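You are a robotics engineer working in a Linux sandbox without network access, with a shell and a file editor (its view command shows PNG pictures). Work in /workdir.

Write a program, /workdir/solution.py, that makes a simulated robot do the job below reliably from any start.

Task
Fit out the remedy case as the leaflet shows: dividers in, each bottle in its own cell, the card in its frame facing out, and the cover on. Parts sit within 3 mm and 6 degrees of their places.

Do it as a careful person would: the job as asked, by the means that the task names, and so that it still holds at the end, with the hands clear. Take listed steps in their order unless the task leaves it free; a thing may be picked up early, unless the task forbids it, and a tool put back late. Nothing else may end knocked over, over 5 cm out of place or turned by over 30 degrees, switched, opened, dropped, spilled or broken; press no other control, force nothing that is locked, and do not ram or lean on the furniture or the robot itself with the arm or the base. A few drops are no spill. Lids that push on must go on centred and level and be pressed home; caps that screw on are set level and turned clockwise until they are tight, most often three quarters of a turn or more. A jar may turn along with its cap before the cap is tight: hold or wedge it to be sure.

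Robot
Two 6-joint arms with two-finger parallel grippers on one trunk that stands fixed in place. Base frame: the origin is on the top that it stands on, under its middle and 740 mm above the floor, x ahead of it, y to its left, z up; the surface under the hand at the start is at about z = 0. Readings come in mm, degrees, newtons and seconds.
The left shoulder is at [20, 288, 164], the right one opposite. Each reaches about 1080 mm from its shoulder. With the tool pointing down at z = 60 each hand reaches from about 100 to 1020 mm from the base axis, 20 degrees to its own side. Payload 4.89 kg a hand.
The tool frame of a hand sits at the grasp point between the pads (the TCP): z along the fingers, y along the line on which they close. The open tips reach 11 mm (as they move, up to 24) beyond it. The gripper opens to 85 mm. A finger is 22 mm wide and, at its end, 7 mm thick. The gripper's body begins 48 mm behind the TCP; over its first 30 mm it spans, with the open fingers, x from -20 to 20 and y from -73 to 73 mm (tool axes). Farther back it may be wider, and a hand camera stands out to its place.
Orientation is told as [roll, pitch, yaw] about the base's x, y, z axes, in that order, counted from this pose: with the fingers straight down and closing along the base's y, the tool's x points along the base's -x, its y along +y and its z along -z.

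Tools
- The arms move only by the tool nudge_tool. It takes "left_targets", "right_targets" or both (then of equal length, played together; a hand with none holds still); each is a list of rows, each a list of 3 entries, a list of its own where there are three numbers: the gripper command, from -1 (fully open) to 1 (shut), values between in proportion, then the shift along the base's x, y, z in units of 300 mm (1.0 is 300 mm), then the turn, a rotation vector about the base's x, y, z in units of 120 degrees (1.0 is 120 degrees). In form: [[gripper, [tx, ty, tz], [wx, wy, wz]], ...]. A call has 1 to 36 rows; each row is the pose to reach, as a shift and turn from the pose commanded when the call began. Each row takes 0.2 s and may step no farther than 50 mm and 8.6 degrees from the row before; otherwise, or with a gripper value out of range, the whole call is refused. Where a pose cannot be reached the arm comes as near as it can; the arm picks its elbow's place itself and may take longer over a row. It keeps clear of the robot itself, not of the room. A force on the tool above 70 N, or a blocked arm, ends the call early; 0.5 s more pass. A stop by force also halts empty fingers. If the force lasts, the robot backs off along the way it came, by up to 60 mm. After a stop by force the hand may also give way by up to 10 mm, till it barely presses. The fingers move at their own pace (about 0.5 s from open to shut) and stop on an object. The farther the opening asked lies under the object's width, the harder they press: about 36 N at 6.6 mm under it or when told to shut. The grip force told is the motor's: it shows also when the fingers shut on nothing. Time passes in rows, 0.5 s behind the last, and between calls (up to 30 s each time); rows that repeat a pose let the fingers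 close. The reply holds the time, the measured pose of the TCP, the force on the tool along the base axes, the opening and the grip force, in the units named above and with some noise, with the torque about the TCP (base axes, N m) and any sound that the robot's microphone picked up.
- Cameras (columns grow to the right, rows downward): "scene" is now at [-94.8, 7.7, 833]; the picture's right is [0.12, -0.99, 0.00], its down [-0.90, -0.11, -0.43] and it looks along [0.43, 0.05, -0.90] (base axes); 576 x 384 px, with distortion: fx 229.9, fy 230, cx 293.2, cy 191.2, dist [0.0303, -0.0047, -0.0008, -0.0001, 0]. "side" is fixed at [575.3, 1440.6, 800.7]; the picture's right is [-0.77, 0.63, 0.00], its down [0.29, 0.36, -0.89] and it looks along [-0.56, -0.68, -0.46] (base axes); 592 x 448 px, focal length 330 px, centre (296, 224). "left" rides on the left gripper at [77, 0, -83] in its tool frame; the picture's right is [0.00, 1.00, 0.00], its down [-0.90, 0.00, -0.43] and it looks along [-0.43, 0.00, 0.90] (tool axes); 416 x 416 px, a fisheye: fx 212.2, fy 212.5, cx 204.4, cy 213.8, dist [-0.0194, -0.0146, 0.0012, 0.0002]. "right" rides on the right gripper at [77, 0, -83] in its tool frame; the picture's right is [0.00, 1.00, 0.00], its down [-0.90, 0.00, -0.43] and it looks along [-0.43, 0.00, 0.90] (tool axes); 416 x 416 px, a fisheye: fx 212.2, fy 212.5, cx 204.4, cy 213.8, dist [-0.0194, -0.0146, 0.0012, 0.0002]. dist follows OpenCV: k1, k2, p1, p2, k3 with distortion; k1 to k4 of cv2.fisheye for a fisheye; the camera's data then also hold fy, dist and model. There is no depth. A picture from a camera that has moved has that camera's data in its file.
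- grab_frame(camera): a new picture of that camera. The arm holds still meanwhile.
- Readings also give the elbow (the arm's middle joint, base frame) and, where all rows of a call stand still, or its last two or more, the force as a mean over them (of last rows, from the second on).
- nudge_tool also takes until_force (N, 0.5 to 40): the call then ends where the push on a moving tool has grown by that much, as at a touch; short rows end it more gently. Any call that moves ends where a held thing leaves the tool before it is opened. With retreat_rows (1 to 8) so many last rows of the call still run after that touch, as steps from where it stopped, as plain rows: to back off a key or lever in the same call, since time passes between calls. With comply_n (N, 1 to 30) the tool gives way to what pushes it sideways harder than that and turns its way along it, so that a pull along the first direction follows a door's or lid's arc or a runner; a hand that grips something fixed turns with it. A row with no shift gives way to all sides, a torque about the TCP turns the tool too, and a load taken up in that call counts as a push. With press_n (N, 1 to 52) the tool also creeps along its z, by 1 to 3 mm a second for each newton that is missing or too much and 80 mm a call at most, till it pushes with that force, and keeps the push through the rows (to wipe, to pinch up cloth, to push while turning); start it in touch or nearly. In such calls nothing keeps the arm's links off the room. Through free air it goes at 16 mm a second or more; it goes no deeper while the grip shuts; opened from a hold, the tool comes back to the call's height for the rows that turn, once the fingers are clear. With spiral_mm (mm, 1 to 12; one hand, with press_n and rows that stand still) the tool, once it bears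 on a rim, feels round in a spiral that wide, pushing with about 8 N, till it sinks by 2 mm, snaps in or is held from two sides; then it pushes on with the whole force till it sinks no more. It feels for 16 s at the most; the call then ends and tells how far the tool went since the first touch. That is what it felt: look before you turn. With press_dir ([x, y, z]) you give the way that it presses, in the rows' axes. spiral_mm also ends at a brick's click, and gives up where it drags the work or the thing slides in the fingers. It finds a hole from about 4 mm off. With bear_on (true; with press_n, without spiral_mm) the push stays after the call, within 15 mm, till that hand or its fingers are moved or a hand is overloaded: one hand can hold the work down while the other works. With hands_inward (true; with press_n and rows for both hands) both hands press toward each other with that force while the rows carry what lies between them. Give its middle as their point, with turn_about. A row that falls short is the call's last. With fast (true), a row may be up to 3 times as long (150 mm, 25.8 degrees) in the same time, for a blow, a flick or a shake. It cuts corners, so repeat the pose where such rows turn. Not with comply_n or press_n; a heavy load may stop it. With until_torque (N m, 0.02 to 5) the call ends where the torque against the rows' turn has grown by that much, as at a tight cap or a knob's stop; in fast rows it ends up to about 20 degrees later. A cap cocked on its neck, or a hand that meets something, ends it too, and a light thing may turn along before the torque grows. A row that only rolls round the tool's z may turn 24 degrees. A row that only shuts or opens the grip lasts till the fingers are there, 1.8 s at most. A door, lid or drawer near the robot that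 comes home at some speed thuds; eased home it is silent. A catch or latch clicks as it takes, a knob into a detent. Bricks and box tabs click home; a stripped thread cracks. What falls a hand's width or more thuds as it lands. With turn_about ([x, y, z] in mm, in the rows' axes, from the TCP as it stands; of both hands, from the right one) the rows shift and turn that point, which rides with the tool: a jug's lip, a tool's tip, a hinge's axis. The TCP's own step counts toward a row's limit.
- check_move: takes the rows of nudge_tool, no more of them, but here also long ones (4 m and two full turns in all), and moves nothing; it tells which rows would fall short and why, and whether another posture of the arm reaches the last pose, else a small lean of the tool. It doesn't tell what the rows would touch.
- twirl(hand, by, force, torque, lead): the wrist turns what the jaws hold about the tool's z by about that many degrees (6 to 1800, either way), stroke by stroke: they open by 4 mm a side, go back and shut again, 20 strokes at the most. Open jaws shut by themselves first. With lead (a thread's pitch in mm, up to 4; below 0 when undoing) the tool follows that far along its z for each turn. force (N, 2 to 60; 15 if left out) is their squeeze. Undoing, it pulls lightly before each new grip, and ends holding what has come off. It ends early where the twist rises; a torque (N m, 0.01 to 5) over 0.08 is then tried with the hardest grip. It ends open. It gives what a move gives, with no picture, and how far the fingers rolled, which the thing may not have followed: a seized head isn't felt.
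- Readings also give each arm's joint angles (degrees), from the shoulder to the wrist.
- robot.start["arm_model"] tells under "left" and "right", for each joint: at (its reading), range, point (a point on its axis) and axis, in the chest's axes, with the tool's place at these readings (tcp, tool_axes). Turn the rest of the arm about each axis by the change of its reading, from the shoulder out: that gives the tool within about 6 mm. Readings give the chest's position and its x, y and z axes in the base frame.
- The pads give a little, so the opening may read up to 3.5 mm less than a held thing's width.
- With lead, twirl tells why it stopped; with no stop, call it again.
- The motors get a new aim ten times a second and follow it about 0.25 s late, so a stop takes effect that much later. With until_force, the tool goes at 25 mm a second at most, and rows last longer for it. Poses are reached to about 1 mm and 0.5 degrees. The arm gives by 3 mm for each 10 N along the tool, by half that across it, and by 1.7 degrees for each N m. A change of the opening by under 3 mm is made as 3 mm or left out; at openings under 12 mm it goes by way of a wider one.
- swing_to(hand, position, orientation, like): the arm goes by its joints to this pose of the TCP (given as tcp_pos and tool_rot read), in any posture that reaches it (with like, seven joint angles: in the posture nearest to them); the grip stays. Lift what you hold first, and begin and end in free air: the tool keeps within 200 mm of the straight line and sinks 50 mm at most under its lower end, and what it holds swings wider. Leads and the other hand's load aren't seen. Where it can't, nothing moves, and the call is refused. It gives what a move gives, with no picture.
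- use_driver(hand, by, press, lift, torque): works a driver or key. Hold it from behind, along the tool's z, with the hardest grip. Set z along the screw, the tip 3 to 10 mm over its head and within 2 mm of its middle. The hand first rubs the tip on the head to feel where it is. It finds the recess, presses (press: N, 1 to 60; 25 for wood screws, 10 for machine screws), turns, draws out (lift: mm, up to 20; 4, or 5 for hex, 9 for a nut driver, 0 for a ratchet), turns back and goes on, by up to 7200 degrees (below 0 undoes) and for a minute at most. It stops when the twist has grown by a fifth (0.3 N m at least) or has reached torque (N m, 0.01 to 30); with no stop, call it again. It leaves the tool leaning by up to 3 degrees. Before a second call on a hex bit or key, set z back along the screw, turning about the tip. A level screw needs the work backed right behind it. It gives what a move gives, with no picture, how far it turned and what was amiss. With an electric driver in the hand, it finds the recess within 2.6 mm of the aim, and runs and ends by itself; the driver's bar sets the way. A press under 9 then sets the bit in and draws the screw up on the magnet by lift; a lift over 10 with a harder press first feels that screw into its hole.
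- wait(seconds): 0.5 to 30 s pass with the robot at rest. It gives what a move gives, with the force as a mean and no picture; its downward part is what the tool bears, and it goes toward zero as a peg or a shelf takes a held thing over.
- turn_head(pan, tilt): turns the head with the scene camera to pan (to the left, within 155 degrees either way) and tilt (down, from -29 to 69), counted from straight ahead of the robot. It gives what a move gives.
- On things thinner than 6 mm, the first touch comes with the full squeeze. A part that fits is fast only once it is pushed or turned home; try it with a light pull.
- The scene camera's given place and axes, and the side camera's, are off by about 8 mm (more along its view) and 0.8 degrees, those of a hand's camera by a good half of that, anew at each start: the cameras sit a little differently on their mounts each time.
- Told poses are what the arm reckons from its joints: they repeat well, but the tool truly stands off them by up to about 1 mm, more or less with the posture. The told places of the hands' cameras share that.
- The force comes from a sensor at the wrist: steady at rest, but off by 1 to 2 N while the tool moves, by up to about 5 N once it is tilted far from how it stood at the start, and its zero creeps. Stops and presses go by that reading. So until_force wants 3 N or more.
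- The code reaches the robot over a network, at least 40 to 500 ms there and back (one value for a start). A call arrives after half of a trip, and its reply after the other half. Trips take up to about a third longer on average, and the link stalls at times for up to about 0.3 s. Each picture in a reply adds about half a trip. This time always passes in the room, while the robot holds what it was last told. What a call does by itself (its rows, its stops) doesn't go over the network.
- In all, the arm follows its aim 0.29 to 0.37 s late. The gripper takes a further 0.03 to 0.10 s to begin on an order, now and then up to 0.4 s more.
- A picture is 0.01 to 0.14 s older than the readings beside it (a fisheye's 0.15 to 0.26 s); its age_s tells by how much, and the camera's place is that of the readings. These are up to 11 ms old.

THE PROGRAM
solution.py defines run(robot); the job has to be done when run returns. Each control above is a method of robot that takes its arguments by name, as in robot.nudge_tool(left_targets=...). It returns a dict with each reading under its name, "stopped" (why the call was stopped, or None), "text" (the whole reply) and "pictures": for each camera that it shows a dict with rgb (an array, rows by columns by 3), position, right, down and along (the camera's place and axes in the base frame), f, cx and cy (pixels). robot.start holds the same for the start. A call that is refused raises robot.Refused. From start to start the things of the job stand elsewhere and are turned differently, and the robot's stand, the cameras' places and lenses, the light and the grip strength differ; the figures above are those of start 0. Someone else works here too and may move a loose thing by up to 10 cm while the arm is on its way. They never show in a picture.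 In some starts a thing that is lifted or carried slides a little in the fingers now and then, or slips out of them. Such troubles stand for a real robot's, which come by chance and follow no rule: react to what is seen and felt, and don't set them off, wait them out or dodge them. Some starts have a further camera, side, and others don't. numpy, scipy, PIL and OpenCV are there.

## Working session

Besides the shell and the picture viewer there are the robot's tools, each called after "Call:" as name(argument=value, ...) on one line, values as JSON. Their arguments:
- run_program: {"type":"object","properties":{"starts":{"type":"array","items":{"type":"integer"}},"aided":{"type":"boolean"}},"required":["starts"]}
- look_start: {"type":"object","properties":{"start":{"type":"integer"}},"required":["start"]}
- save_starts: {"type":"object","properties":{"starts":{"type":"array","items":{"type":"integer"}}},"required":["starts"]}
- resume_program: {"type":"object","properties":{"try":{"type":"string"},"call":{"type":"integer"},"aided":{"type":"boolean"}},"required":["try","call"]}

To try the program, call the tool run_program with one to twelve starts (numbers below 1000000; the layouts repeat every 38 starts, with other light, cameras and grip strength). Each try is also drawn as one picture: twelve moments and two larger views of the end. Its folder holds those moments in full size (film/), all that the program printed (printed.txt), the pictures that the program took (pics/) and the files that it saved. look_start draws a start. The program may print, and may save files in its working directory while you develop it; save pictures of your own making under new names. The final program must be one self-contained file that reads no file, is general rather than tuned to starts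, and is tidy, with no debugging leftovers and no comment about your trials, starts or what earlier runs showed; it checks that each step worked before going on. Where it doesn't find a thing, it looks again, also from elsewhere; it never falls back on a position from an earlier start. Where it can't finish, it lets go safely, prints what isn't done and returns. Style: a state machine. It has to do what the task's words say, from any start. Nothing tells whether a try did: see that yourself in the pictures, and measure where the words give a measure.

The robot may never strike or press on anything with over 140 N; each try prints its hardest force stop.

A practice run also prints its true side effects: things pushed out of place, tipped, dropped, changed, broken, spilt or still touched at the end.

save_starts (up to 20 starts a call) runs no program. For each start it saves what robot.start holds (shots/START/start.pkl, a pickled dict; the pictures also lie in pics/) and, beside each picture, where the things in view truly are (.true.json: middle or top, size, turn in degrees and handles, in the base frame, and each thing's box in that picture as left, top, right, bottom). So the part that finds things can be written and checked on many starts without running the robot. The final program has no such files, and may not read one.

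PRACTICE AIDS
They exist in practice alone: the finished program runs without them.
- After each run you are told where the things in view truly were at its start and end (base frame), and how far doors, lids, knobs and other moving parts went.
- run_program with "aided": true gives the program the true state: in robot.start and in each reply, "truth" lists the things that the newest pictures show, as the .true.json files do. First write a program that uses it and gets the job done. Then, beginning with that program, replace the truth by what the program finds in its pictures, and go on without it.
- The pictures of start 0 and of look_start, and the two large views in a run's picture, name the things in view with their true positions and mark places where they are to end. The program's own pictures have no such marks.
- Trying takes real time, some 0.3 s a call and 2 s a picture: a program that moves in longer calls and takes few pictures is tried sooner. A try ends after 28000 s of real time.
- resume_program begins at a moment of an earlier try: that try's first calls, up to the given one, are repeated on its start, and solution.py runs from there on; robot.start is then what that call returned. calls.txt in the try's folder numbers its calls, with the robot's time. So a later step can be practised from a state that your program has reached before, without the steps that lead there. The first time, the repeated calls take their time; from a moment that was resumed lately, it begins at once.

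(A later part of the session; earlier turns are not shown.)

```bash
cd /workdir; grep -B2 "TRUTH yarrow" runs/025_start2/log.txt | cut -c1-200 | head -24; grep -h "TRUTH.*bottle" runs/02[0-5]*/log.txt | grep -E "tilt [1-9]$|tilt [12][0-9]$" | grep -E ", (52|47|35|53|48).0\] yaw [-0-9.]+ tilt" | cut -c1-160 | head -20
```

```text
  #177 389s l rows 13  pos [450.0, 286.2, 600.3] rot [-0.2, 0.1, 0.1] F [-0.1, -1.7, -0.4] T [0.22, 0.0, 0.03] w 20.9 
  #179 393s r rows 11  pos [329.8, -330.0, 329.6] rot [0.1, 9.8, -0.1] F [0.0, -0.2, -0.4] T [0.04, 0.04, -0.01] w 85.1 
     TRUTH yarrow dropper bottle [121.0, -242.0, 52.0] yaw -17.0 -> [123.0, -242.0, 52.0] yaw -17.0 tilt 3
  #180 grab_frame
  #182 396s r rows 7  pos [470.1, -329.6, 300.1] rot [0.0, 0.0, -0.1] F [-0.7, 0.4, -0.1] T [-0.06, -0.08, 0.01] w 85.1 
     TRUTH yarrow dropper bottle [123.0, -241.0, 52.0] yaw -17.0 -> [121.0, -242.0, 51.0] yaw -17.0 tilt 0
--
  #261 522s l rows 13  pos [450.0, 285.8, 599.7] rot [0.0, 0.1, 0.1] F [0.3, -1.0, 0.3] T [0.13, 0.04, 0.03] w 20.9 
  #263 526s r rows 11  pos [330.0, -330.6, 330.3] rot [0.3, 10.0, 0.1] F [0.0, -0.2, 0.0] T [0.03, 0.01, 0.0] w 85.1 
     TRUTH yarrow dropper bottle [121.0, -242.0, 52.0] yaw -17.0 -> [124.0, -242.0, 52.0] yaw -17.0 tilt 4
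  #264 grab_frame
  #266 529s r rows 7  pos [469.9, -329.9, 299.9] rot [0.0, 0.1, 0.0] F [-0.3, -0.1, 0.0] T [0.0, -0.02, 0.01] w 85.1 
     TRUTH yarrow dropper bottle [123.0, -242.0, 52.0] yaw -17.0 -> [121.0, -242.0, 51.0] yaw -17.0 tilt 0
--
  #345 655s l rows 13  pos [449.9, 286.5, 599.7] rot [-0.1, 0.2, 0.2] F [-0.2, -0.8, 0.1] T [0.12, 0.0, 0.03] w 20.9 
  #347 659s r rows 11  pos [330.1, -330.3, 330.0] rot [-0.2, 10.0, 0.0] F [0.4, -0.3, 0.4] T [0.05, 0.05, -0.01] w 85.1 
     TRUTH yarrow dropper bottle [121.0, -242.0, 52.0] yaw -17.0 -> [123.0, -242.0, 52.0] yaw -17.0 tilt 3
  #348 grab_frame
  #350 662s r rows 7  pos [469.7, -330.0, 300.0] rot [0.1, -0.1, 0.0] F [0.1, 0.0, -0.1] T [-0.02, 0.02, 0.02] w 85.1 
     TRUTH yarrow dropper bottle [123.0, -242.0, 52.0] yaw -17.0 -> [121.0, -242.0, 51.0] yaw -17.0 tilt 0
--
  #429 789s l rows 13  pos [450.0, 286.1, 600.0] rot [-0.1, 0.4, 0.0] F [-0.2, -0.8, 0.6] T [0.12, -0.02, 0.03] w 20.9 
  #431 793s r rows 11  pos [330.1, -329.7, 329.8] rot [0.1, 10.1, -0.1] F [0.1, -0.4, 0.0] T [0.06, 0.04, -0.01] w 85.1 
     TRUTH yarrow dropper bottle [121.0, -242.0, 52.0] yaw -17.0 -> [124.0, -242.0, 52.0] yaw -17.0 tilt 3
     TRUTH yarrow dropper bottle [121.0, -242.0, 52.0] yaw -17.0 -> [123.0, -242.0, 52.0] yaw -17.0 tilt 3
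     TRUTH yarrow dropper bottle [121.0, -242.0, 52.0] yaw -17.0 -> [124.0, -242.0, 52.0] yaw -17.0 tilt 4
     TRUTH yarrow dropper bottle [121.0, -242.0, 52.0] yaw -17.0 -> [123.0, -242.0, 52.0] yaw -17.0 tilt 3
     TRUTH yarrow dropper bottle [121.0, -242.0, 52.0] yaw -17.0 -> [124.0, -242.0, 52.0] yaw -17.0 tilt 3
```

```bash
cd /workdir; wc -l src/*; cat src/a_head.py src/b_parts.py src/c_gripper.py
```

```text
  196 src/a_head.py
  141 src/b_parts.py
   41 src/c_gripper.py
  372 src/d_vision.py
  149 src/e_arm.py
  180 src/f_scene.py
  622 src/g_job.py
 1701 total
"""Fits out the remedy case: dividers, bottles, card and cover.

All seeing is done with the two hand cameras, by fitting models of the parts to the pictures.
Lengths are in mm, angles in degrees, poses are 4 x 4 matrices in the base frame.
"""
import copy
import heapq
import itertools
from dataclasses import dataclass
from enum import Enum, auto
from functools import cache, cached_property

import cv2
import numpy as np
from numpy.linalg import inv, norm
from scipy import ndimage
from scipy.optimize import least_squares, linear_sum_assignment
from scipy.spatial.transform import Rotation


# ---------------------------------------------------------------- geometry

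def frame(x=0.0, y=0.0, z=0.0, yaw=0.0, pitch=0.0, roll=0.0):
    pose = np.eye(4)
    pose[:3, :3] = Rotation.from_euler("xyz", [roll, pitch, yaw], degrees=True).as_matrix()
    pose[:3, 3] = x, y, z
    return pose


def small_move(step):
    """The pose of a shift (first three numbers) and a rotation vector (last three)."""
    pose = np.eye(4)
    pose[:3, :3] = Rotation.from_rotvec(np.radians(step[3:6])).as_matrix()
    pose[:3, 3] = step[:3]
    return pose


def shifted(pose, shift):
    moved = pose.copy()
    moved[:3, 3] += shift
    return moved


def raised(pose, height):
    return shifted(pose, [0, 0, height])


def apply(pose, points):
    return np.asarray(points, float) @ pose[:3, :3].T + pose[:3, 3]


def turn_between(start, end):
    return Rotation.from_matrix(end[:3, :3] @ start[:3, :3].T).as_rotvec(degrees=True)


def gap_between(start, end):
    return norm(end[:3, 3] - start[:3, 3])


def blend(start, end, share):
    pose = shifted(start, share * (end[:3, 3] - start[:3, 3]))
    pose[:3, :3] = Rotation.from_rotvec(np.radians(share * turn_between(start, end))).as_matrix() @ start[:3, :3]
    return pose


def yaw_of(pose):
    """Heading of a pose, taken from its y axis so that a pitch does not affect it."""
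    return np.degrees(np.arctan2(-pose[0, 1], pose[1, 1]))


def tilt_of(pose):
    return np.degrees(np.arccos(np.clip(pose[2, 2], -1, 1)))


def is_lying(pose):
    return tilt_of(pose) > 45


def wrap(angle):
    return (angle + 180) % 360 - 180


def unit(vectors):
    return vectors / (norm(vectors, axis=-1, keepdims=True) + 1e-12)


class Solid:
    """A thing made of boxes: (x0, x1, y0, y1, z0, z1, tone of the top, tone of the sides).

    The tones tell how bright it looks in the picture layer that it is seen by.
    """

    def __init__(self, boxes, layer="pale", background=2.5):
        table = np.array([(*box, 0, 0)[:8] for box in boxes], float)
        self.low = np.minimum(table[:, 0:6:2], table[:, 1:6:2])
        self.high = np.maximum(table[:, 0:6:2], table[:, 1:6:2])
        self.tones, self.layer, self.background = table[:, 6:], layer, background

    def cast(self, origin, rays):
        """For each ray, the multiple of it at which it meets the solid, and the tone there."""
        with np.errstate(divide="ignore", invalid="ignore"):
            first = (self.low - origin).T[:, None] / rays.T[..., None]
            second = (self.high - origin).T[:, None] / rays.T[..., None]
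        entries = np.minimum(first, second)
        enter, leave = entries.max(0), np.maximum(first, second).min(0)
        enter = np.where((enter <= leave) & (enter > 0), enter, np.inf)
        rows, box = np.arange(len(rays)), enter.argmin(1)
        reach, on_side = enter[rows, box], entries[:, rows, box].argmax(0) != 2
        return reach, np.where(np.isfinite(reach), self.tones[box, on_side.astype(int)], self.background)

    def distance(self, points):
        """How far the nearest of the points is from the solid; below zero if it is inside."""
        beyond = np.maximum(self.low.T[:, None] - points.T[..., None], points.T[..., None] - self.high.T[:, None])
        return (norm(np.maximum(beyond, 0), axis=0) + np.minimum(beyond.max(0), 0)).min(initial=np.inf)

    @cached_property
    def edges(self):
        points, directions = [], []
        for low, high, axis in ((low, high, axis) for low, high in zip(self.low, self.high) for axis in range(3)):
            length = high[axis] - low[axis]
            count = max(2 if length > 3 else 1, round(length / 4))
            others = [other for other in range(3) if other != axis]
            for corner in itertools.product(*[(low[other], high[other]) for other in others]):
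                line = np.empty((count, 3))
                line[:, axis], line[:, others] = low[axis] + (np.arange(count) + 0.5) * length / count, corner
                points.append(line)
                directions.append(np.tile(np.eye(3)[axis], (count, 1)))
        return np.concatenate(points), np.concatenate(directions)

    def outline(self, origin):
        """Points along the edges, and the edges' directions."""
        return self.edges


class Lathe:
    """A thing made of cylinders round its z axis: (radius, z0, z1, tone)."""

    def __init__(self, cylinders, layer=None):
        self.radii, self.bottoms, self.tops, self.tones = np.array([(*row, 0)[:4] for row in cylinders], float).T
        self.layer = layer

    def cast(self, origin, rays):
        flat = np.maximum((rays[:, :2] ** 2).sum(1), 1e-12)[:, None]
        nearest = -(rays[:, :2] @ origin[:2])[:, None] / flat
        with np.errstate(divide="ignore", invalid="ignore"):
            half = np.sqrt(nearest ** 2 - (origin[:2] @ origin[:2] - self.radii ** 2) / flat)
            first, second = (self.bottoms - origin[2]) / rays[:, 2:], (self.tops - origin[2]) / rays[:, 2:]
        enter = np.maximum(nearest - half, np.minimum(first, second))
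        leave = np.minimum(nearest + half, np.maximum(first, second))
        enter = np.where((enter <= leave) & (enter > 0), enter, np.inf)
        reach = enter.min(1)
        return reach, np.where(np.isfinite(reach), self.tones[enter.argmin(1)], 0.0)

    def distance(self, points):
        aside = norm(points[:, :2], axis=1)[:, None] - self.radii
        along = np.maximum(self.bottoms - points[:, 2:], points[:, 2:] - self.tops)
        outside = np.hypot(np.maximum(aside, 0), np.maximum(along, 0))
        return (outside + np.minimum(np.maximum(aside, along), 0)).min(initial=np.inf)

    @cached_property
    def edges(self):
        points, directions = [], []
        for radius, bottom, top in zip(self.radii, self.bottoms, self.tops):
            angles = np.linspace(0, 2 * np.pi, 4 * round(radius * 0.6), endpoint=False)
            ring = np.c_[np.cos(angles), np.sin(angles), 0 * angles]
            points += [ring * radius + [0, 0, z] for z in (bottom, top)]
            directions += [np.cross([0, 0, 1], ring)] * 2
        return np.concatenate(points), np.concatenate(directions)

    def outline(self, origin):
        """Points along the rims and along the sides as seen from origin, and their directions."""
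        points, directions = [self.edges[0]], [self.edges[1]]
        bearing, distance = np.arctan2(origin[1], origin[0]), norm(origin[:2])
        for radius, bottom, top in zip(self.radii, self.bottoms, self.tops):
            heights = np.arange(bottom + 1.5, top, 3.0)
            for angle in bearing + np.arccos(min(radius / (distance + 1e-9), 1)) * np.array([-1, 1]):
                points.append(np.outer(heights, [0, 0, 1]) + radius * np.array([np.cos(angle), np.sin(angle), 0]))
                directions.append(np.tile([0.0, 0, 1], (len(heights), 1)))
        return np.concatenate(points), np.concatenate(directions)


def clearance(body, pose, obstacles, enough=30.0):
    """The smallest gap between a body and the obstacles (body, pose), counted up to `enough`."""
    own = apply(pose, body.edges[0])
    gap = enough
    for other, other_pose in obstacles:
        theirs = apply(other_pose, other.edges[0])
        low, high = np.maximum(own.min(0), theirs.min(0)) - gap, np.minimum(own.max(0), theirs.max(0)) + gap
        if (low < high).all():
            near_own, near_theirs = (points[((points > low) & (points < high)).all(1)] for points in (own, theirs))
            gap = min(gap, other.distance(apply(inv(other_pose), near_own)), body.distance(apply(inv(pose), near_theirs)))
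        if gap < 0:
            break
    return gap


# ---------------------------------------------------------------- the parts

PALE, WALNUT, BRASS, SHADOW = (5.0, 4.0), (2.0, 1.0), (4.5, 3.5), (0.5, 0.5)
FLOOR_Z, WALL_Z, LINER_Z = 8.0, 40.0, 48.0
LONG_SLOTS, SHORT_SLOTS = (22.0, -22.0), (0.0, 44.0, -44.0)
LONG, SHORT, DIVIDER_HEIGHT = 179.0, 135.0, 32.0
CARD_WIDTH, CARD_HEIGHT = 60.0, 42.0
FRAME_Y, FRAME_FLOOR_Z, FRAME_TOP_Z = -78.4, 14.0, 36.0
COVER_HEIGHT, KNOB_TOP = 80.0, 104.0
RACK_Z, RACK_PITCH = 6.0, 36.0

DARK, BULB, WHITE, LABEL, COLLAR = 0.0, 0.2, 0.5, 4.0, 5.0
PROFILES = {
    "dropper": [(16.7, 3.5, 44, LABEL), (16.7, 44, 50, DARK), (12, 50, 60, DARK), (11.6, 60, 74.5, COLLAR),
                (5.5, 74.5, 103, BULB)],
    "spray": [(15.7, 3.5, 50.5, LABEL), (15.7, 50.5, 55, DARK), (11, 55, 62, DARK), (11.1, 62, 75, COLLAR),
              (8, 75, 93, WHITE)],
    "pill": [(17.1, 3.5, 43, LABEL), (17.1, 43, 47, DARK), (12, 47, 54, DARK), (13.1, 54, 69, COLLAR)],
}
# The leaflet's rows from the back to the front, each from left to right.
ROWS = [("dropper", ("red", "yellow", "blue", "green")),
        ("spray", ("green", "yellow", "red", "blue")),
        ("pill", ("blue", "green", "yellow", "red"))]
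COLOURS = ROWS[0][1]


def between_slots(end, slots, width):
    """The stretches from -end to end that remain when slots of that width are cut out."""
    cuts = [-end] + [slot + side * width / 2 for slot in sorted(slots) for side in (-1, 1)] + [end]
    return list(zip(cuts[::2], cuts[1::2]))


def moved_boxes(boxes, place):
    """The boxes at a place that is turned by a multiple of 90 degrees."""
    return [(*apply(place, np.reshape(box[:6], (3, 2)).T).T.round(6).ravel(), *box[6:]) for box in boxes]


def case_boxes():
    """The case: x to the right and y to the back as seen from its card frame, z up from the table."""
    boxes = [(-96, 96, -74, 74, 0, FLOOR_Z, 1.5, 1.0), (-34, 34, -74, -77, 11, FRAME_TOP_Z, *BRASS),
             (-34, 34, -74, -82, 11, FRAME_FLOOR_Z, *BRASS)]
    for side in (-1, 1):
        boxes += [(-96, 96, side * 68, side * 74, 0, WALL_Z, *WALNUT),
                  (side * 90, side * 96, -74, 74, 0, WALL_Z, *WALNUT),
                  (side * 31, side * 34, -74, -82, 11, FRAME_TOP_Z, *BRASS),
                  (side * 26, side * 34, -80, -82, 11, FRAME_TOP_Z, *BRASS),
                  (-89, 89, side * 64.1, side * 68, FLOOR_Z, WALL_Z - 0.5, *SHADOW),
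                  (side * 86.1, side * 90, -67, 67, FLOOR_Z, WALL_Z - 0.5, *SHADOW)]
        for z0, z1, width, trim in ((FLOOR_Z, WALL_Z, 4.6, 0.0), (WALL_Z, LINER_Z, 5.4, 0.5)):
            boxes += [(x0, x1, side * 64, side * (68 - trim), z0, z1, *PALE)
                      for x0, x1 in between_slots(90 - trim, SHORT_SLOTS, width)]
            boxes += [(side * 86, side * (90 - trim), y0, y1, z0, z1, *PALE)
                      for y0, y1 in between_slots(68 - trim, LONG_SLOTS, width)]
    return boxes


def divider_boxes(length):
    """A divider: x along it, z up from its lower edge."""
    middle, tones = DIVIDER_HEIGHT / 2, (5.5, 4.0)
    if length == LONG:
        return [(-length / 2, length / 2, -2, 2, 0, middle, 3.5, 4.0)] + [
            (x0, x1, -2, 2, middle, DIVIDER_HEIGHT, *tones) for x0, x1 in between_slots(length / 2, SHORT_SLOTS, 5.4)]
    return [(-length / 2, length / 2, -2, 2, middle, DIVIDER_HEIGHT, *tones)] + [
        (x0, x1, -2, 2, 0, middle, *tones) for x0, x1 in between_slots(length / 2, LONG_SLOTS, 4.6)]


CASE_BODY = Solid([(-96, 96, -74, 74, 0, FLOOR_Z), (-34, 34, -74, -82, 0, FRAME_TOP_Z)] + [
    box for side in (-1, 1) for box in (
        (-96, 96, side * 64, side * 74, 0, WALL_Z), (side * 86, side * 96, -74, 74, 0, WALL_Z),
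        (-90, 90, side * 64, side * 68, 0, LINER_Z), (side * 86, side * 90, -68, 68, 0, LINER_Z))])
CASE_BLOCK = Solid([(-96, 96, -74, 74, 0, LINER_Z - 3)])
# The rack: y runs from the card to the long dividers.
RACK_BOXES = [(-50, 50, -120, 84, 0, RACK_Z, 2.6, 2.0), (16, 28, -120, 84, RACK_Z, 16, 3.0, 2.0),
              (-16, -28, -120, 84, RACK_Z, 16, 3.0, 2.0)]
RACK_BODY = Solid(RACK_BOXES)
# The leaflet's board: its foot lies along y at the origin, and it leans toward +x.
LEAFLET_LEAN, LEAFLET_WIDTH = 28.0, 426.0
LEAFLET_BODY = Solid([(0, 40, -LEAFLET_WIDTH / 2 - 8, LEAFLET_WIDTH / 2 + 8, 0, 320)])

ANY_YAW = tuple(range(0, 360, 15))


@dataclass(eq=False)
class Part:
    name: str
    kind: str
    looks: list                 # models by which it is seen
    body: object                # model by which it is kept clear of
    home: np.ndarray            # its place in the case's frame
    tips_z: float               # how high above its foot the finger tips take it
    width: float                # its width there
    grip_yaws: tuple            # from where it can be taken
    home_yaws: tuple            # how it may be turned at its place
    boxes: list = None
    in_rack: np.ndarray = None  # its place in the rack's frame
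    pose: np.ndarray = None
    origin: np.ndarray = None   # where it stood when it was last taken
    fitted: bool = False
    tries: int = 0

    @property
    def is_bottle(self):
        return self.kind in PROFILES

    @property
    def may_lean(self):
        """Whether it is a flat part that has come back into the rack, where it may stand askew."""
        return self.in_rack is not None and self.origin is not None

    @property
    def colour(self):
        return self.looks[0].layer


def make_parts():
    """The parts in the leaflet's order."""
    parts = []
    homes = [frame(0, y, FLOOR_Z) for y in LONG_SLOTS] + [frame(x, 0, FLOOR_Z, 90) for x in SHORT_SLOTS]
    for index, home in enumerate(homes):
        boxes = divider_boxes(LONG if index < 2 else SHORT)
        name = f"long divider {index + 1}" if index < 2 else f"short divider {index - 1}"
        parts.append(Part(name, "divider", [Solid(boxes)], Solid(boxes), home, 11, 4, (0, 180), (0, 180),
                          boxes, frame(0, RACK_PITCH * (2 - index), RACK_Z)))
    for row, (kind, colours) in enumerate(ROWS):
        radius, collar_z = next(cylinder[:2] for cylinder in PROFILES[kind] if cylinder[3] == COLLAR)
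        for column, colour in enumerate(colours):
            body = Lathe(PROFILES[kind], colour)
            home = frame(44 * column - 66, 44 - 44 * row, FLOOR_Z)
            parts.append(Part(f"{colour} {kind} bottle", kind, [body], body, home, collar_z + 1, 2 * radius, ANY_YAW, ANY_YAW))
    # The card has its print toward -y.
    boxes = [(-CARD_WIDTH / 2, CARD_WIDTH / 2, -1, 1, 0, CARD_HEIGHT, 5.5, 5.0)]
    parts.append(Part("card", "card", [Solid(boxes)], Solid(boxes), frame(0, FRAME_Y, FRAME_FLOOR_Z), 25, 2,
                      (0, 180), (0,), boxes, frame(0, -3 * RACK_PITCH, RACK_Z)))
    box = (-96, 96, -74, 74, 0, COVER_HEIGHT)
    looks = [Solid([(*box, 2.5, 0.5)]), Solid([(*box, 3.0, 3.0)], "walnut", 0.0),
             Lathe([(12.5, KNOB_TOP - 3, KNOB_TOP, COLLAR)], "yellow")]
    parts.append(Part("cover", "cover", looks, Solid([box, (-12, 12, -12, 12, 0, KNOB_TOP)]), frame(0, 0, WALL_Z),
                      83, 25, tuple(range(0, 360, 30)), (0, 180)))
    return parts


# ---------------------------------------------------------------- the gripper

# A hand's pose is that of its TCP with z up along the wrist, x away from the camera and y along
# the line on which the fingers close; with no yaw, pitch or roll the fingers point straight down.
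CAMERA_PLACE = np.array([-77.0, 0.0, 82.6])
WRIST_HEIGHT = 242.0
FULLY_OPEN = 85.0


def tip_depth(opening):
    """How far the finger tips reach beyond the TCP."""
    return float(np.interp(opening, [0, 20, 42, 64, 85], [24, 24, 22, 18, 11]))


def tips_z(hand):
    """The height of the lowest corner of nearly shut fingers."""
    return apply(hand, [(side, 0, -tip_depth(0)) for side in (-11, 11)])[:, 2].min()


def finger_boxes(opening):
    half, tip = opening / 2, -tip_depth(opening)
    boxes = [(-20, 20, -42, 42, 54, 90)]
    for side in (-1, 1):
        boxes += [(-11, 11, side * half, side * (half + 6.5), tip, tip + 10),
                  (-11, 11, side * half, side * (half + 11.5), tip + 10, tip + 42),
                  (-20, 20, side * (half + 4), side * (half + 31), tip + 42, tip + 66),
                  (-20, 20, side * min(half + 4, 14), side * (61 + half / 3), tip + 66, 85)]
    return boxes


@cache
def hand_body(opening):
    """The fingers with the camera and the wrist."""
    return Solid(finger_boxes(opening) + [(-98, -20, -22, 22, 66, 125), (-42, 42, -42, 42, 85, 280)])


def finger_screen(opening):
    """What the fingers hide from the camera."""
    return Solid(finger_boxes(opening + 3))
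```

```bash
cd /workdir; cat src/e_arm.py src/f_scene.py
```

```text
# ---------------------------------------------------------------- the arms

WRIST_OFFSET, LEAST_REACH, MOST_REACH, MOST_TWIST = 134.0, 226.0, 860.0, 166.0
ROW_SHIFT, ROW_TURN, CALL_ROWS = 45.0, 8.0, 36
SWING_X = 490.0
# The shoulder swings round the arm's base low enough to catch a bottle; x points from the base to it.
SHOULDER_BODY = Solid([(108, 166, -48, 48, 80, 95), (96, 171, -58, 58, 95, 230), (96, 178, -30, 30, 95, 230)])
SHOULDER_MIDDLE = (140, 0, 164)
# The links between the hand and the forearm; they dip when the hand slants. y points to the forearm.
WRIST_BODY = Solid([(-165, 42, -42, 42, -42, 42), (-142, -58, -42, 195, -42, 42)])


def subdivide(poses, shift, turn=ROW_TURN):
    """The poses after the first, with more in between so that no step is longer than given."""
    steps = []
    for start, end in zip(poses, poses[1:]):
        count = int(np.ceil(max(gap_between(start, end) / shift, norm(turn_between(start, end)) / turn, 0.1)))
        steps += [blend(start, end, (index + 1) / count) for index in range(count)]
    return steps


def thinned(poses, count=12):
    """No more than so many of the poses, with the last among them."""
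    return poses[::-1][::len(poses) // count + 1][::-1]


class Arm:
    def __init__(self, robot, name):
        self.robot, self.name, self.side = robot, name, 1 if name == "left" else -1
        shoulder = robot.start["arm_model"][name]["point"][0]
        self.base = (robot.start["chest position"] + np.array(shoulder) @ robot.start["chest axes"])[:2]
        self.read(robot.start)
        self.aim = self.pose          # the pose that it was last told to take
        self.opening = FULLY_OPEN     # the opening that it was last told to take
        self.meets_other_arm = False  # whether that ruled out the move that was last checked
        self.mount, self.camera_offsets, self.table_colour = np.eye(4), [], None

    def read(self, reply):
        roll, pitch, yaw = reply[f"{self.name}_tool_rot"]
        self.pose = frame(*reply[f"{self.name}_tcp_pos"], yaw, pitch, roll)
        self.force = np.array(reply.get(f"{self.name}_mean force", reply[f"{self.name}_contact_force"]))
        self.torque = np.array(reply[f"{self.name}_wrist_torque"])
        self.width = reply[f"{self.name}_grip_width"]

    def posture(self, pose):
        """The wrist's distance from the arm's base, the arm's heading and the last joint's twist."""
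        wrist = apply(pose, [0, 0, WRIST_HEIGHT])[:2] - self.base
        radius = norm(wrist)
        heading = np.degrees(np.arctan2(wrist[1], wrist[0]) + self.side * np.arcsin(min(WRIST_OFFSET / radius, 1)))
        return radius, heading, wrap(yaw_of(pose) - heading)

    def reaches(self, pose, slack=0):
        radius, _, twist = self.posture(pose)
        return LEAST_REACH - slack < radius < MOST_REACH + slack and abs(twist) < MOST_TWIST + slack - tilt_of(pose) / 3

    def shoulder(self, pose):
        return frame(*self.base, 0, self.posture(pose)[1] - self.side * 90)

    def wrist(self, pose):
        across = apply(frame(yaw=self.posture(pose)[1]), [0, 1, 0])
        outward = unit(np.cross(across, pose[:3, 2]))
        wrist = frame(*apply(pose, [0, 0, WRIST_HEIGHT]))
        wrist[:3, :3] = np.c_[outward, self.side * across, self.side * np.cross(outward, across)]
        return wrist

    def parked(self, heading):
        """A pose with the hand high up and the arm swung outward by the heading."""
        return frame(*self.base, 600, self.side * heading) @ frame(390, -self.side * WRIST_OFFSET)

    def arc(self, start, end, bulge):
        """A way round the arm's base that keeps the last joint in its range.

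        It bulges along x, but keeps away from the wall behind the table.
        """
        def coordinates(pose):
            x, y = pose[:2, 3] - self.base
            roll, pitch, _ = Rotation.from_matrix(pose[:3, :3]).as_euler("xyz", degrees=True)
            return np.array([np.hypot(x, y), np.arctan2(y, x), pose[2, 3], sum(self.posture(pose)[1:]), pitch, roll])

        first, last = coordinates(start), coordinates(end)
        count = int(max(gap_between(start, end) / 40, abs(last[3] - first[3]) / 7.5)) + 1
        poses, most_x = [], max(start[0, 3], end[0, 3], SWING_X)
        for share in np.arange(1, count) / count:
            radius, bearing, *rest = first + share * (last - first)
            x, y = self.base + radius * np.array([np.cos(bearing), np.sin(bearing)])
            poses.append(frame(min(x + bulge * np.sin(np.pi * share), most_x), y, *rest))
        return poses + [end]

    def turns_to(self, poses):
        """The turns from the aim to these poses, counting on beyond a half turn."""
        turns = [np.zeros(3)]
        for pose in poses:
            turn = turn_between(self.aim, pose)
            turns.append(min(turn, turn - 360 * unit(turn), key=lambda option: norm(option - turns[-1])))
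        return np.array(turns[1:])

    def targets(self, poses):
        grip = 1 - 2 * self.opening / FULLY_OPEN
        return {f"{self.name}_targets": [[grip, ((pose[:3, 3] - self.aim[:3, 3]) / 300).tolist(), (turn / 120).tolist()]
                                         for pose, turn in zip(poses, self.turns_to(poses))]}

    def can_follow(self, poses):
        """Asks the robot whether it can take these poses in turn without meeting itself."""
        try:
            reply = self.robot.check_move(**self.targets(poses))
        except self.robot.Refused:
            return False
        self.meets_other_arm = "other arm" in reply["text"]
        return f"{self.name} hand would fall short" not in reply

    def follow(self, poses, step=ROW_SHIFT, settle=1, **options):
        """Leads the hand through the poses. False if it was stopped or fell short."""
        rows = subdivide([self.aim, *poses], step) + [poses[-1]] * settle
        while rows:
            too_long = norm(np.diff(self.turns_to(rows[:CALL_ROWS]), axis=0), axis=1) > ROW_TURN + 0.5
            count = np.argmax(np.r_[too_long, True]) + 1
            batch, rows = rows[:count], rows[count:]
            reply = self.robot.nudge_tool(**self.targets(batch), **options)
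            self.read(reply)
            miss = max(gap_between(self.pose, batch[-1]), 2 * norm(turn_between(self.pose, batch[-1])))
            if reply["stopped"] or miss > 5:
                self.aim = self.pose
                return False
            self.aim = batch[-1]
        if not options:
            self.aim = blend(self.aim, self.pose, 0.3 if miss < 1.2 else 1.0)
        return True

    def set_opening(self, opening):
        self.opening = float(np.clip(opening, 0, FULLY_OPEN))
        self.read(self.robot.nudge_tool(**self.targets([self.aim] * 3)))

    def snap(self):
        """A picture, with the camera's pose as told and the fingers that stand in it."""
        reply = self.robot.grab_frame(camera=self.name)
        picture = reply["pictures"][self.name]
        camera = frame(*picture["position"])
        camera[:3, :3] = Rotation.from_matrix(np.array([picture[axis] for axis in ("right", "down", "along")]).T).as_matrix()
        self.camera_offsets.append(camera[:3, 3] - apply(self.pose, CAMERA_PLACE))
        return picture, shifted(camera, -np.mean(self.camera_offsets, 0)), [(finger_screen(self.width), self.pose)]

    def view(self, shot):
        picture, camera, screens = shot
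        return View(picture, camera @ self.mount, screens, self.table_colour)

    def look(self):
        return self.view(self.snap())


# ---------------------------------------------------------------- what stands where

ROBOT_BODY = [(Lathe([(48, 0, 110)]), frame()), (Solid([(-100, 76, -24, 24, 100, 120)]), frame()),
              (Lathe([(26, 0, 760)]), frame(-5, 0, 100, pitch=-7)),
              (Lathe([(80, 0, 240)]), frame(60, 420)), (Lathe([(80, 0, 240)]), frame(60, -420))]


def level(pose, z):
    return frame(*pose[:2, 3], z, yaw_of(pose))


def covers(pose, place, half_x, half_y):
    """Whether a place lies over the rectangle round a pose."""
    return pose is not None and (abs(apply(inv(pose), place)[:2]) < (half_x, half_y)).all()


def aligned(pose, reference):
    """The pose, or the same after a half turn, whichever is turned more like the reference."""
    return pose if abs(wrap(yaw_of(pose) - yaw_of(reference))) < 90 else pose @ frame(yaw=180)


class Scene:
    """The poses of all things as last seen; None for those whose place isn't known."""

    def __init__(self):
        self.parts = make_parts()
        self.bottles = [part for part in self.parts if part.is_bottle]
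        self.card, self.cover = self.parts[-2:]
        self.case = self.rack = self.leaflet = None

    def placed_parts(self, but=None):
        return [(part.body, part.pose) for part in self.parts if part is not but and part.pose is not None]

    def obstacles(self, but=None):
        things = [(CASE_BODY, self.case), (RACK_BODY, self.rack), (LEAFLET_BODY, self.leaflet)]
        return ROBOT_BODY + [(body, pose) for body, pose in things if pose is not None] + self.placed_parts(but)

    def screened(self, view, hidden):
        """The view, knowing of the things that may stand in front of the hidden parts."""
        things = [(part.body, part.pose) for part in self.parts if part.pose is not None and part not in hidden]
        if self.case is not None and all(part.is_bottle for part in hidden) and hidden:
            things.append((CASE_BLOCK, self.case))
        near = [(body, pose) for body, pose in things + ROBOT_BODY[:3] if norm(pose[:2, 3] - view.origin[:2]) < 330]
        return view.behind(near + [(LEAFLET_BODY, self.leaflet)])

    def is_free(self, place):
        """Whether a loose part could stand there on the table."""
        at_leaflet = self.leaflet is not None and covers(frame(*self.leaflet[:3, 3]) @ frame(200), place, 205, LEAFLET_WIDTH / 2)
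        return (on_work_area(place) and norm(place[:2]) > 55 and not at_leaflet
                and not covers(self.case, place, 104, 82))

    def move_case(self, pose):
        if self.case is not None:
            for part in self.parts:
                if part.fitted:
                    part.pose = pose @ inv(self.case) @ part.pose
        self.case = pose

    def fit_case(self, views, guesses=None, **options):
        """Fits the case to the pictures; without guesses it is looked for all over them."""
        dividers = [part for part in self.parts if part.fitted and part.kind == "divider"]
        model = Solid(case_boxes() + [box for part in dividers for box in moved_boxes(part.boxes, part.home)])
        views = [self.screened(view, dividers) for view in views]
        if guesses is None:
            guesses = [guess if self.case is None else aligned(guess, self.case) for guess in guess_case(views)]
        return best_fit(views, [model], guesses, **options)

    def see_case(self, views):
        """Measures the case, and looks for it if it isn't where it was."""
        fits = [] if self.case is None else [self.fit_case(views, [self.case], searches=(5, 2, 2))]
        if not fits or fits[0].quality < 0.6:
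            fits += [self.fit_case(views, [fit.pose]) for fit in fits] + [self.fit_case(views)]
        fit = max(fits, key=lambda fit: fit.merit)
        if fit.merit > 0.42:
            self.move_case(fit.pose)
        return fit.merit > 0.42

    def see_rack(self, views):
        """Measures the rack by the parts that stand in it, and looks for it if it has been moved."""
        racked = [part for part in self.parts if part.in_rack is not None]
        model = Solid(RACK_BOXES + [box for part in racked for box in moved_boxes(part.boxes, part.in_rack)])
        views = [self.screened(view, racked) for view in views]
        known = [] if self.rack is None else [self.rack]
        fit = best_fit(views, [model], known)
        if fit.quality < 0.55:
            bars = [(part.body.low.min(), part.body.high[:, 0].max(), *[part.in_rack[1, 3]] * 2) for part in racked]
            guesses = [guess for guess in guess_by_bars(views, bars, RACK_Z + DIVIDER_HEIGHT, 6) if self.is_free(guess[:3, 3])]
            if known:
                guesses = [guess for guess in guesses if gap_between(guess, self.rack) < 160
                           and abs(wrap(yaw_of(guess) - yaw_of(self.rack))) < 60]
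            fit = best_fit(views, [model], known + guesses)
        if fit.quality > 0.35:
            self.rack = fit.pose
            for part in racked:
                part.pose = self.rack @ part.in_rack
        return fit.quality > 0.35

    def see_cover(self, views):
        cover = self.cover
        views = [self.screened(view, [cover]) for view in views]
        fits = [find_cover(views, cover, 0, self.is_free)]
        if cover.origin is not None:
            fits.append(find_cover(views, cover, LINER_Z - 3, lambda place: covers(self.case, place, 80, 60)))
        fit = max(fits, key=lambda fit: fit.merit)
        cover.pose = None if fit.quality < 0.3 else fit.pose if cover.pose is None else aligned(fit.pose, cover.pose)
        return cover.pose is not None

    def is_vacant(self, place, part=None):
        """Whether a bottle could stand there, with all other things where they are known to be."""
        others = [other.pose[:2, 3] for other in self.bottles if other.pose is not None and other is not part]
        return (self.is_free(place) and not covers(self.cover.pose, place, 100, 78)
                and all(norm(place[:2] - other) > 28 for other in others))

    def see_bottles(self, views, may_lie=False):
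        """Looks for the bottles whose places aren't known."""
        views = [self.screened(view, []) for view in views]
        for colour in COLOURS:
            missing = [part for part in self.bottles if part.colour == colour and part.pose is None]
            if missing:
                found = spot_bottles(views, colour, [part.kind for part in missing], self.is_vacant, may_lie=may_lie)
                for part in missing:
                    part.pose = found.get(part.kind)

    def follow_bottles(self, view, centre):
        """Keeps up with the loose bottles round a pose, should one of them have been moved."""
        for part in self.bottles:
            if part.fitted or part.pose is None or gap_between(part.pose, centre) > 160:
                continue
            if match_bottle(self.screened(view, [part]), part.body, part.pose, 4)[0] < 0.3:
                def allowed(place):
                    return norm(place[:2] - part.pose[:2, 3]) < 130 and self.is_vacant(place, part)

                part.pose = spot_bottles([view], part.colour, [part.kind], allowed, 7).get(part.kind, part.pose)

    def see_bottle(self, view, part):
        """Measures a bottle from close by, making sure of its kind."""
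        view = self.screened(view, [part])
        matches = {kind: slide_bottle(view, Lathe(profile, part.colour), part.pose) for kind, profile in PROFILES.items()}
        kind = max(matches, key=lambda name: matches[name][0])
        agreement, pose = matches[kind]
        if kind != part.kind or agreement < 0.3:
            part.pose = None
        if agreement >= 0.3:
            owner = next(other for other in self.bottles if other.kind == kind and other.colour == part.colour)
            if not owner.fitted:
                freedom = (0, 3, 3, 3, 0, 0) if is_lying(pose) else (5, 5, 0, 0, 0, 0)
                owner.pose = fit_model([view], owner.looks, pose, freedom, (3, 2)).pose
        return part.pose is not None

    def see_part(self, views, part):
        """Measures a part before it is taken; the first view is from right above it."""
        self.follow_bottles(views[0], part.pose)
        if part.is_bottle:
            return self.see_bottle(views[0], part)
        if part is self.cover:
            return self.see_cover(views)
        if part.in_rack is not None and not self.see_rack(views):
            return False
        guesses, freedom = [part.pose], (3, 3, 0, 0, 0, 1.5)
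        if part.may_lean:
            guesses = [part.pose @ frame(along, roll=lean) for along in (0, -10, 10) for lean in (0, -25, 25)]
            freedom = (3, 2, 2, 8, 0, 1.5)
        fit = best_fit([self.screened(view, [part]) for view in views], part.looks, guesses, freedom)
        part.pose = level(fit.pose, part.pose[2, 3])
        return fit.quality > 0.4

    def offset_in_case(self, views, part):
        """How far a bottle or divider is from its place in the case; infinity if it isn't seen there."""
        views = [self.screened(view, [part]) for view in views]
        pose = home = self.case @ part.home
        if part.is_bottle:
            agreement, pose = max((slide_bottle(view, part.body, home, (5, 2)) for view in views), key=lambda match: match[0])
        fit = fit_model(views, part.looks, pose, (3, 3, 0, 0, 0, 0), (3, 2))
        if (agreement if part.is_bottle else fit.quality) < 0.4:
            part.pose = None
            return np.inf
        part.pose = fit.pose
        return gap_between(home, fit.pose)
```

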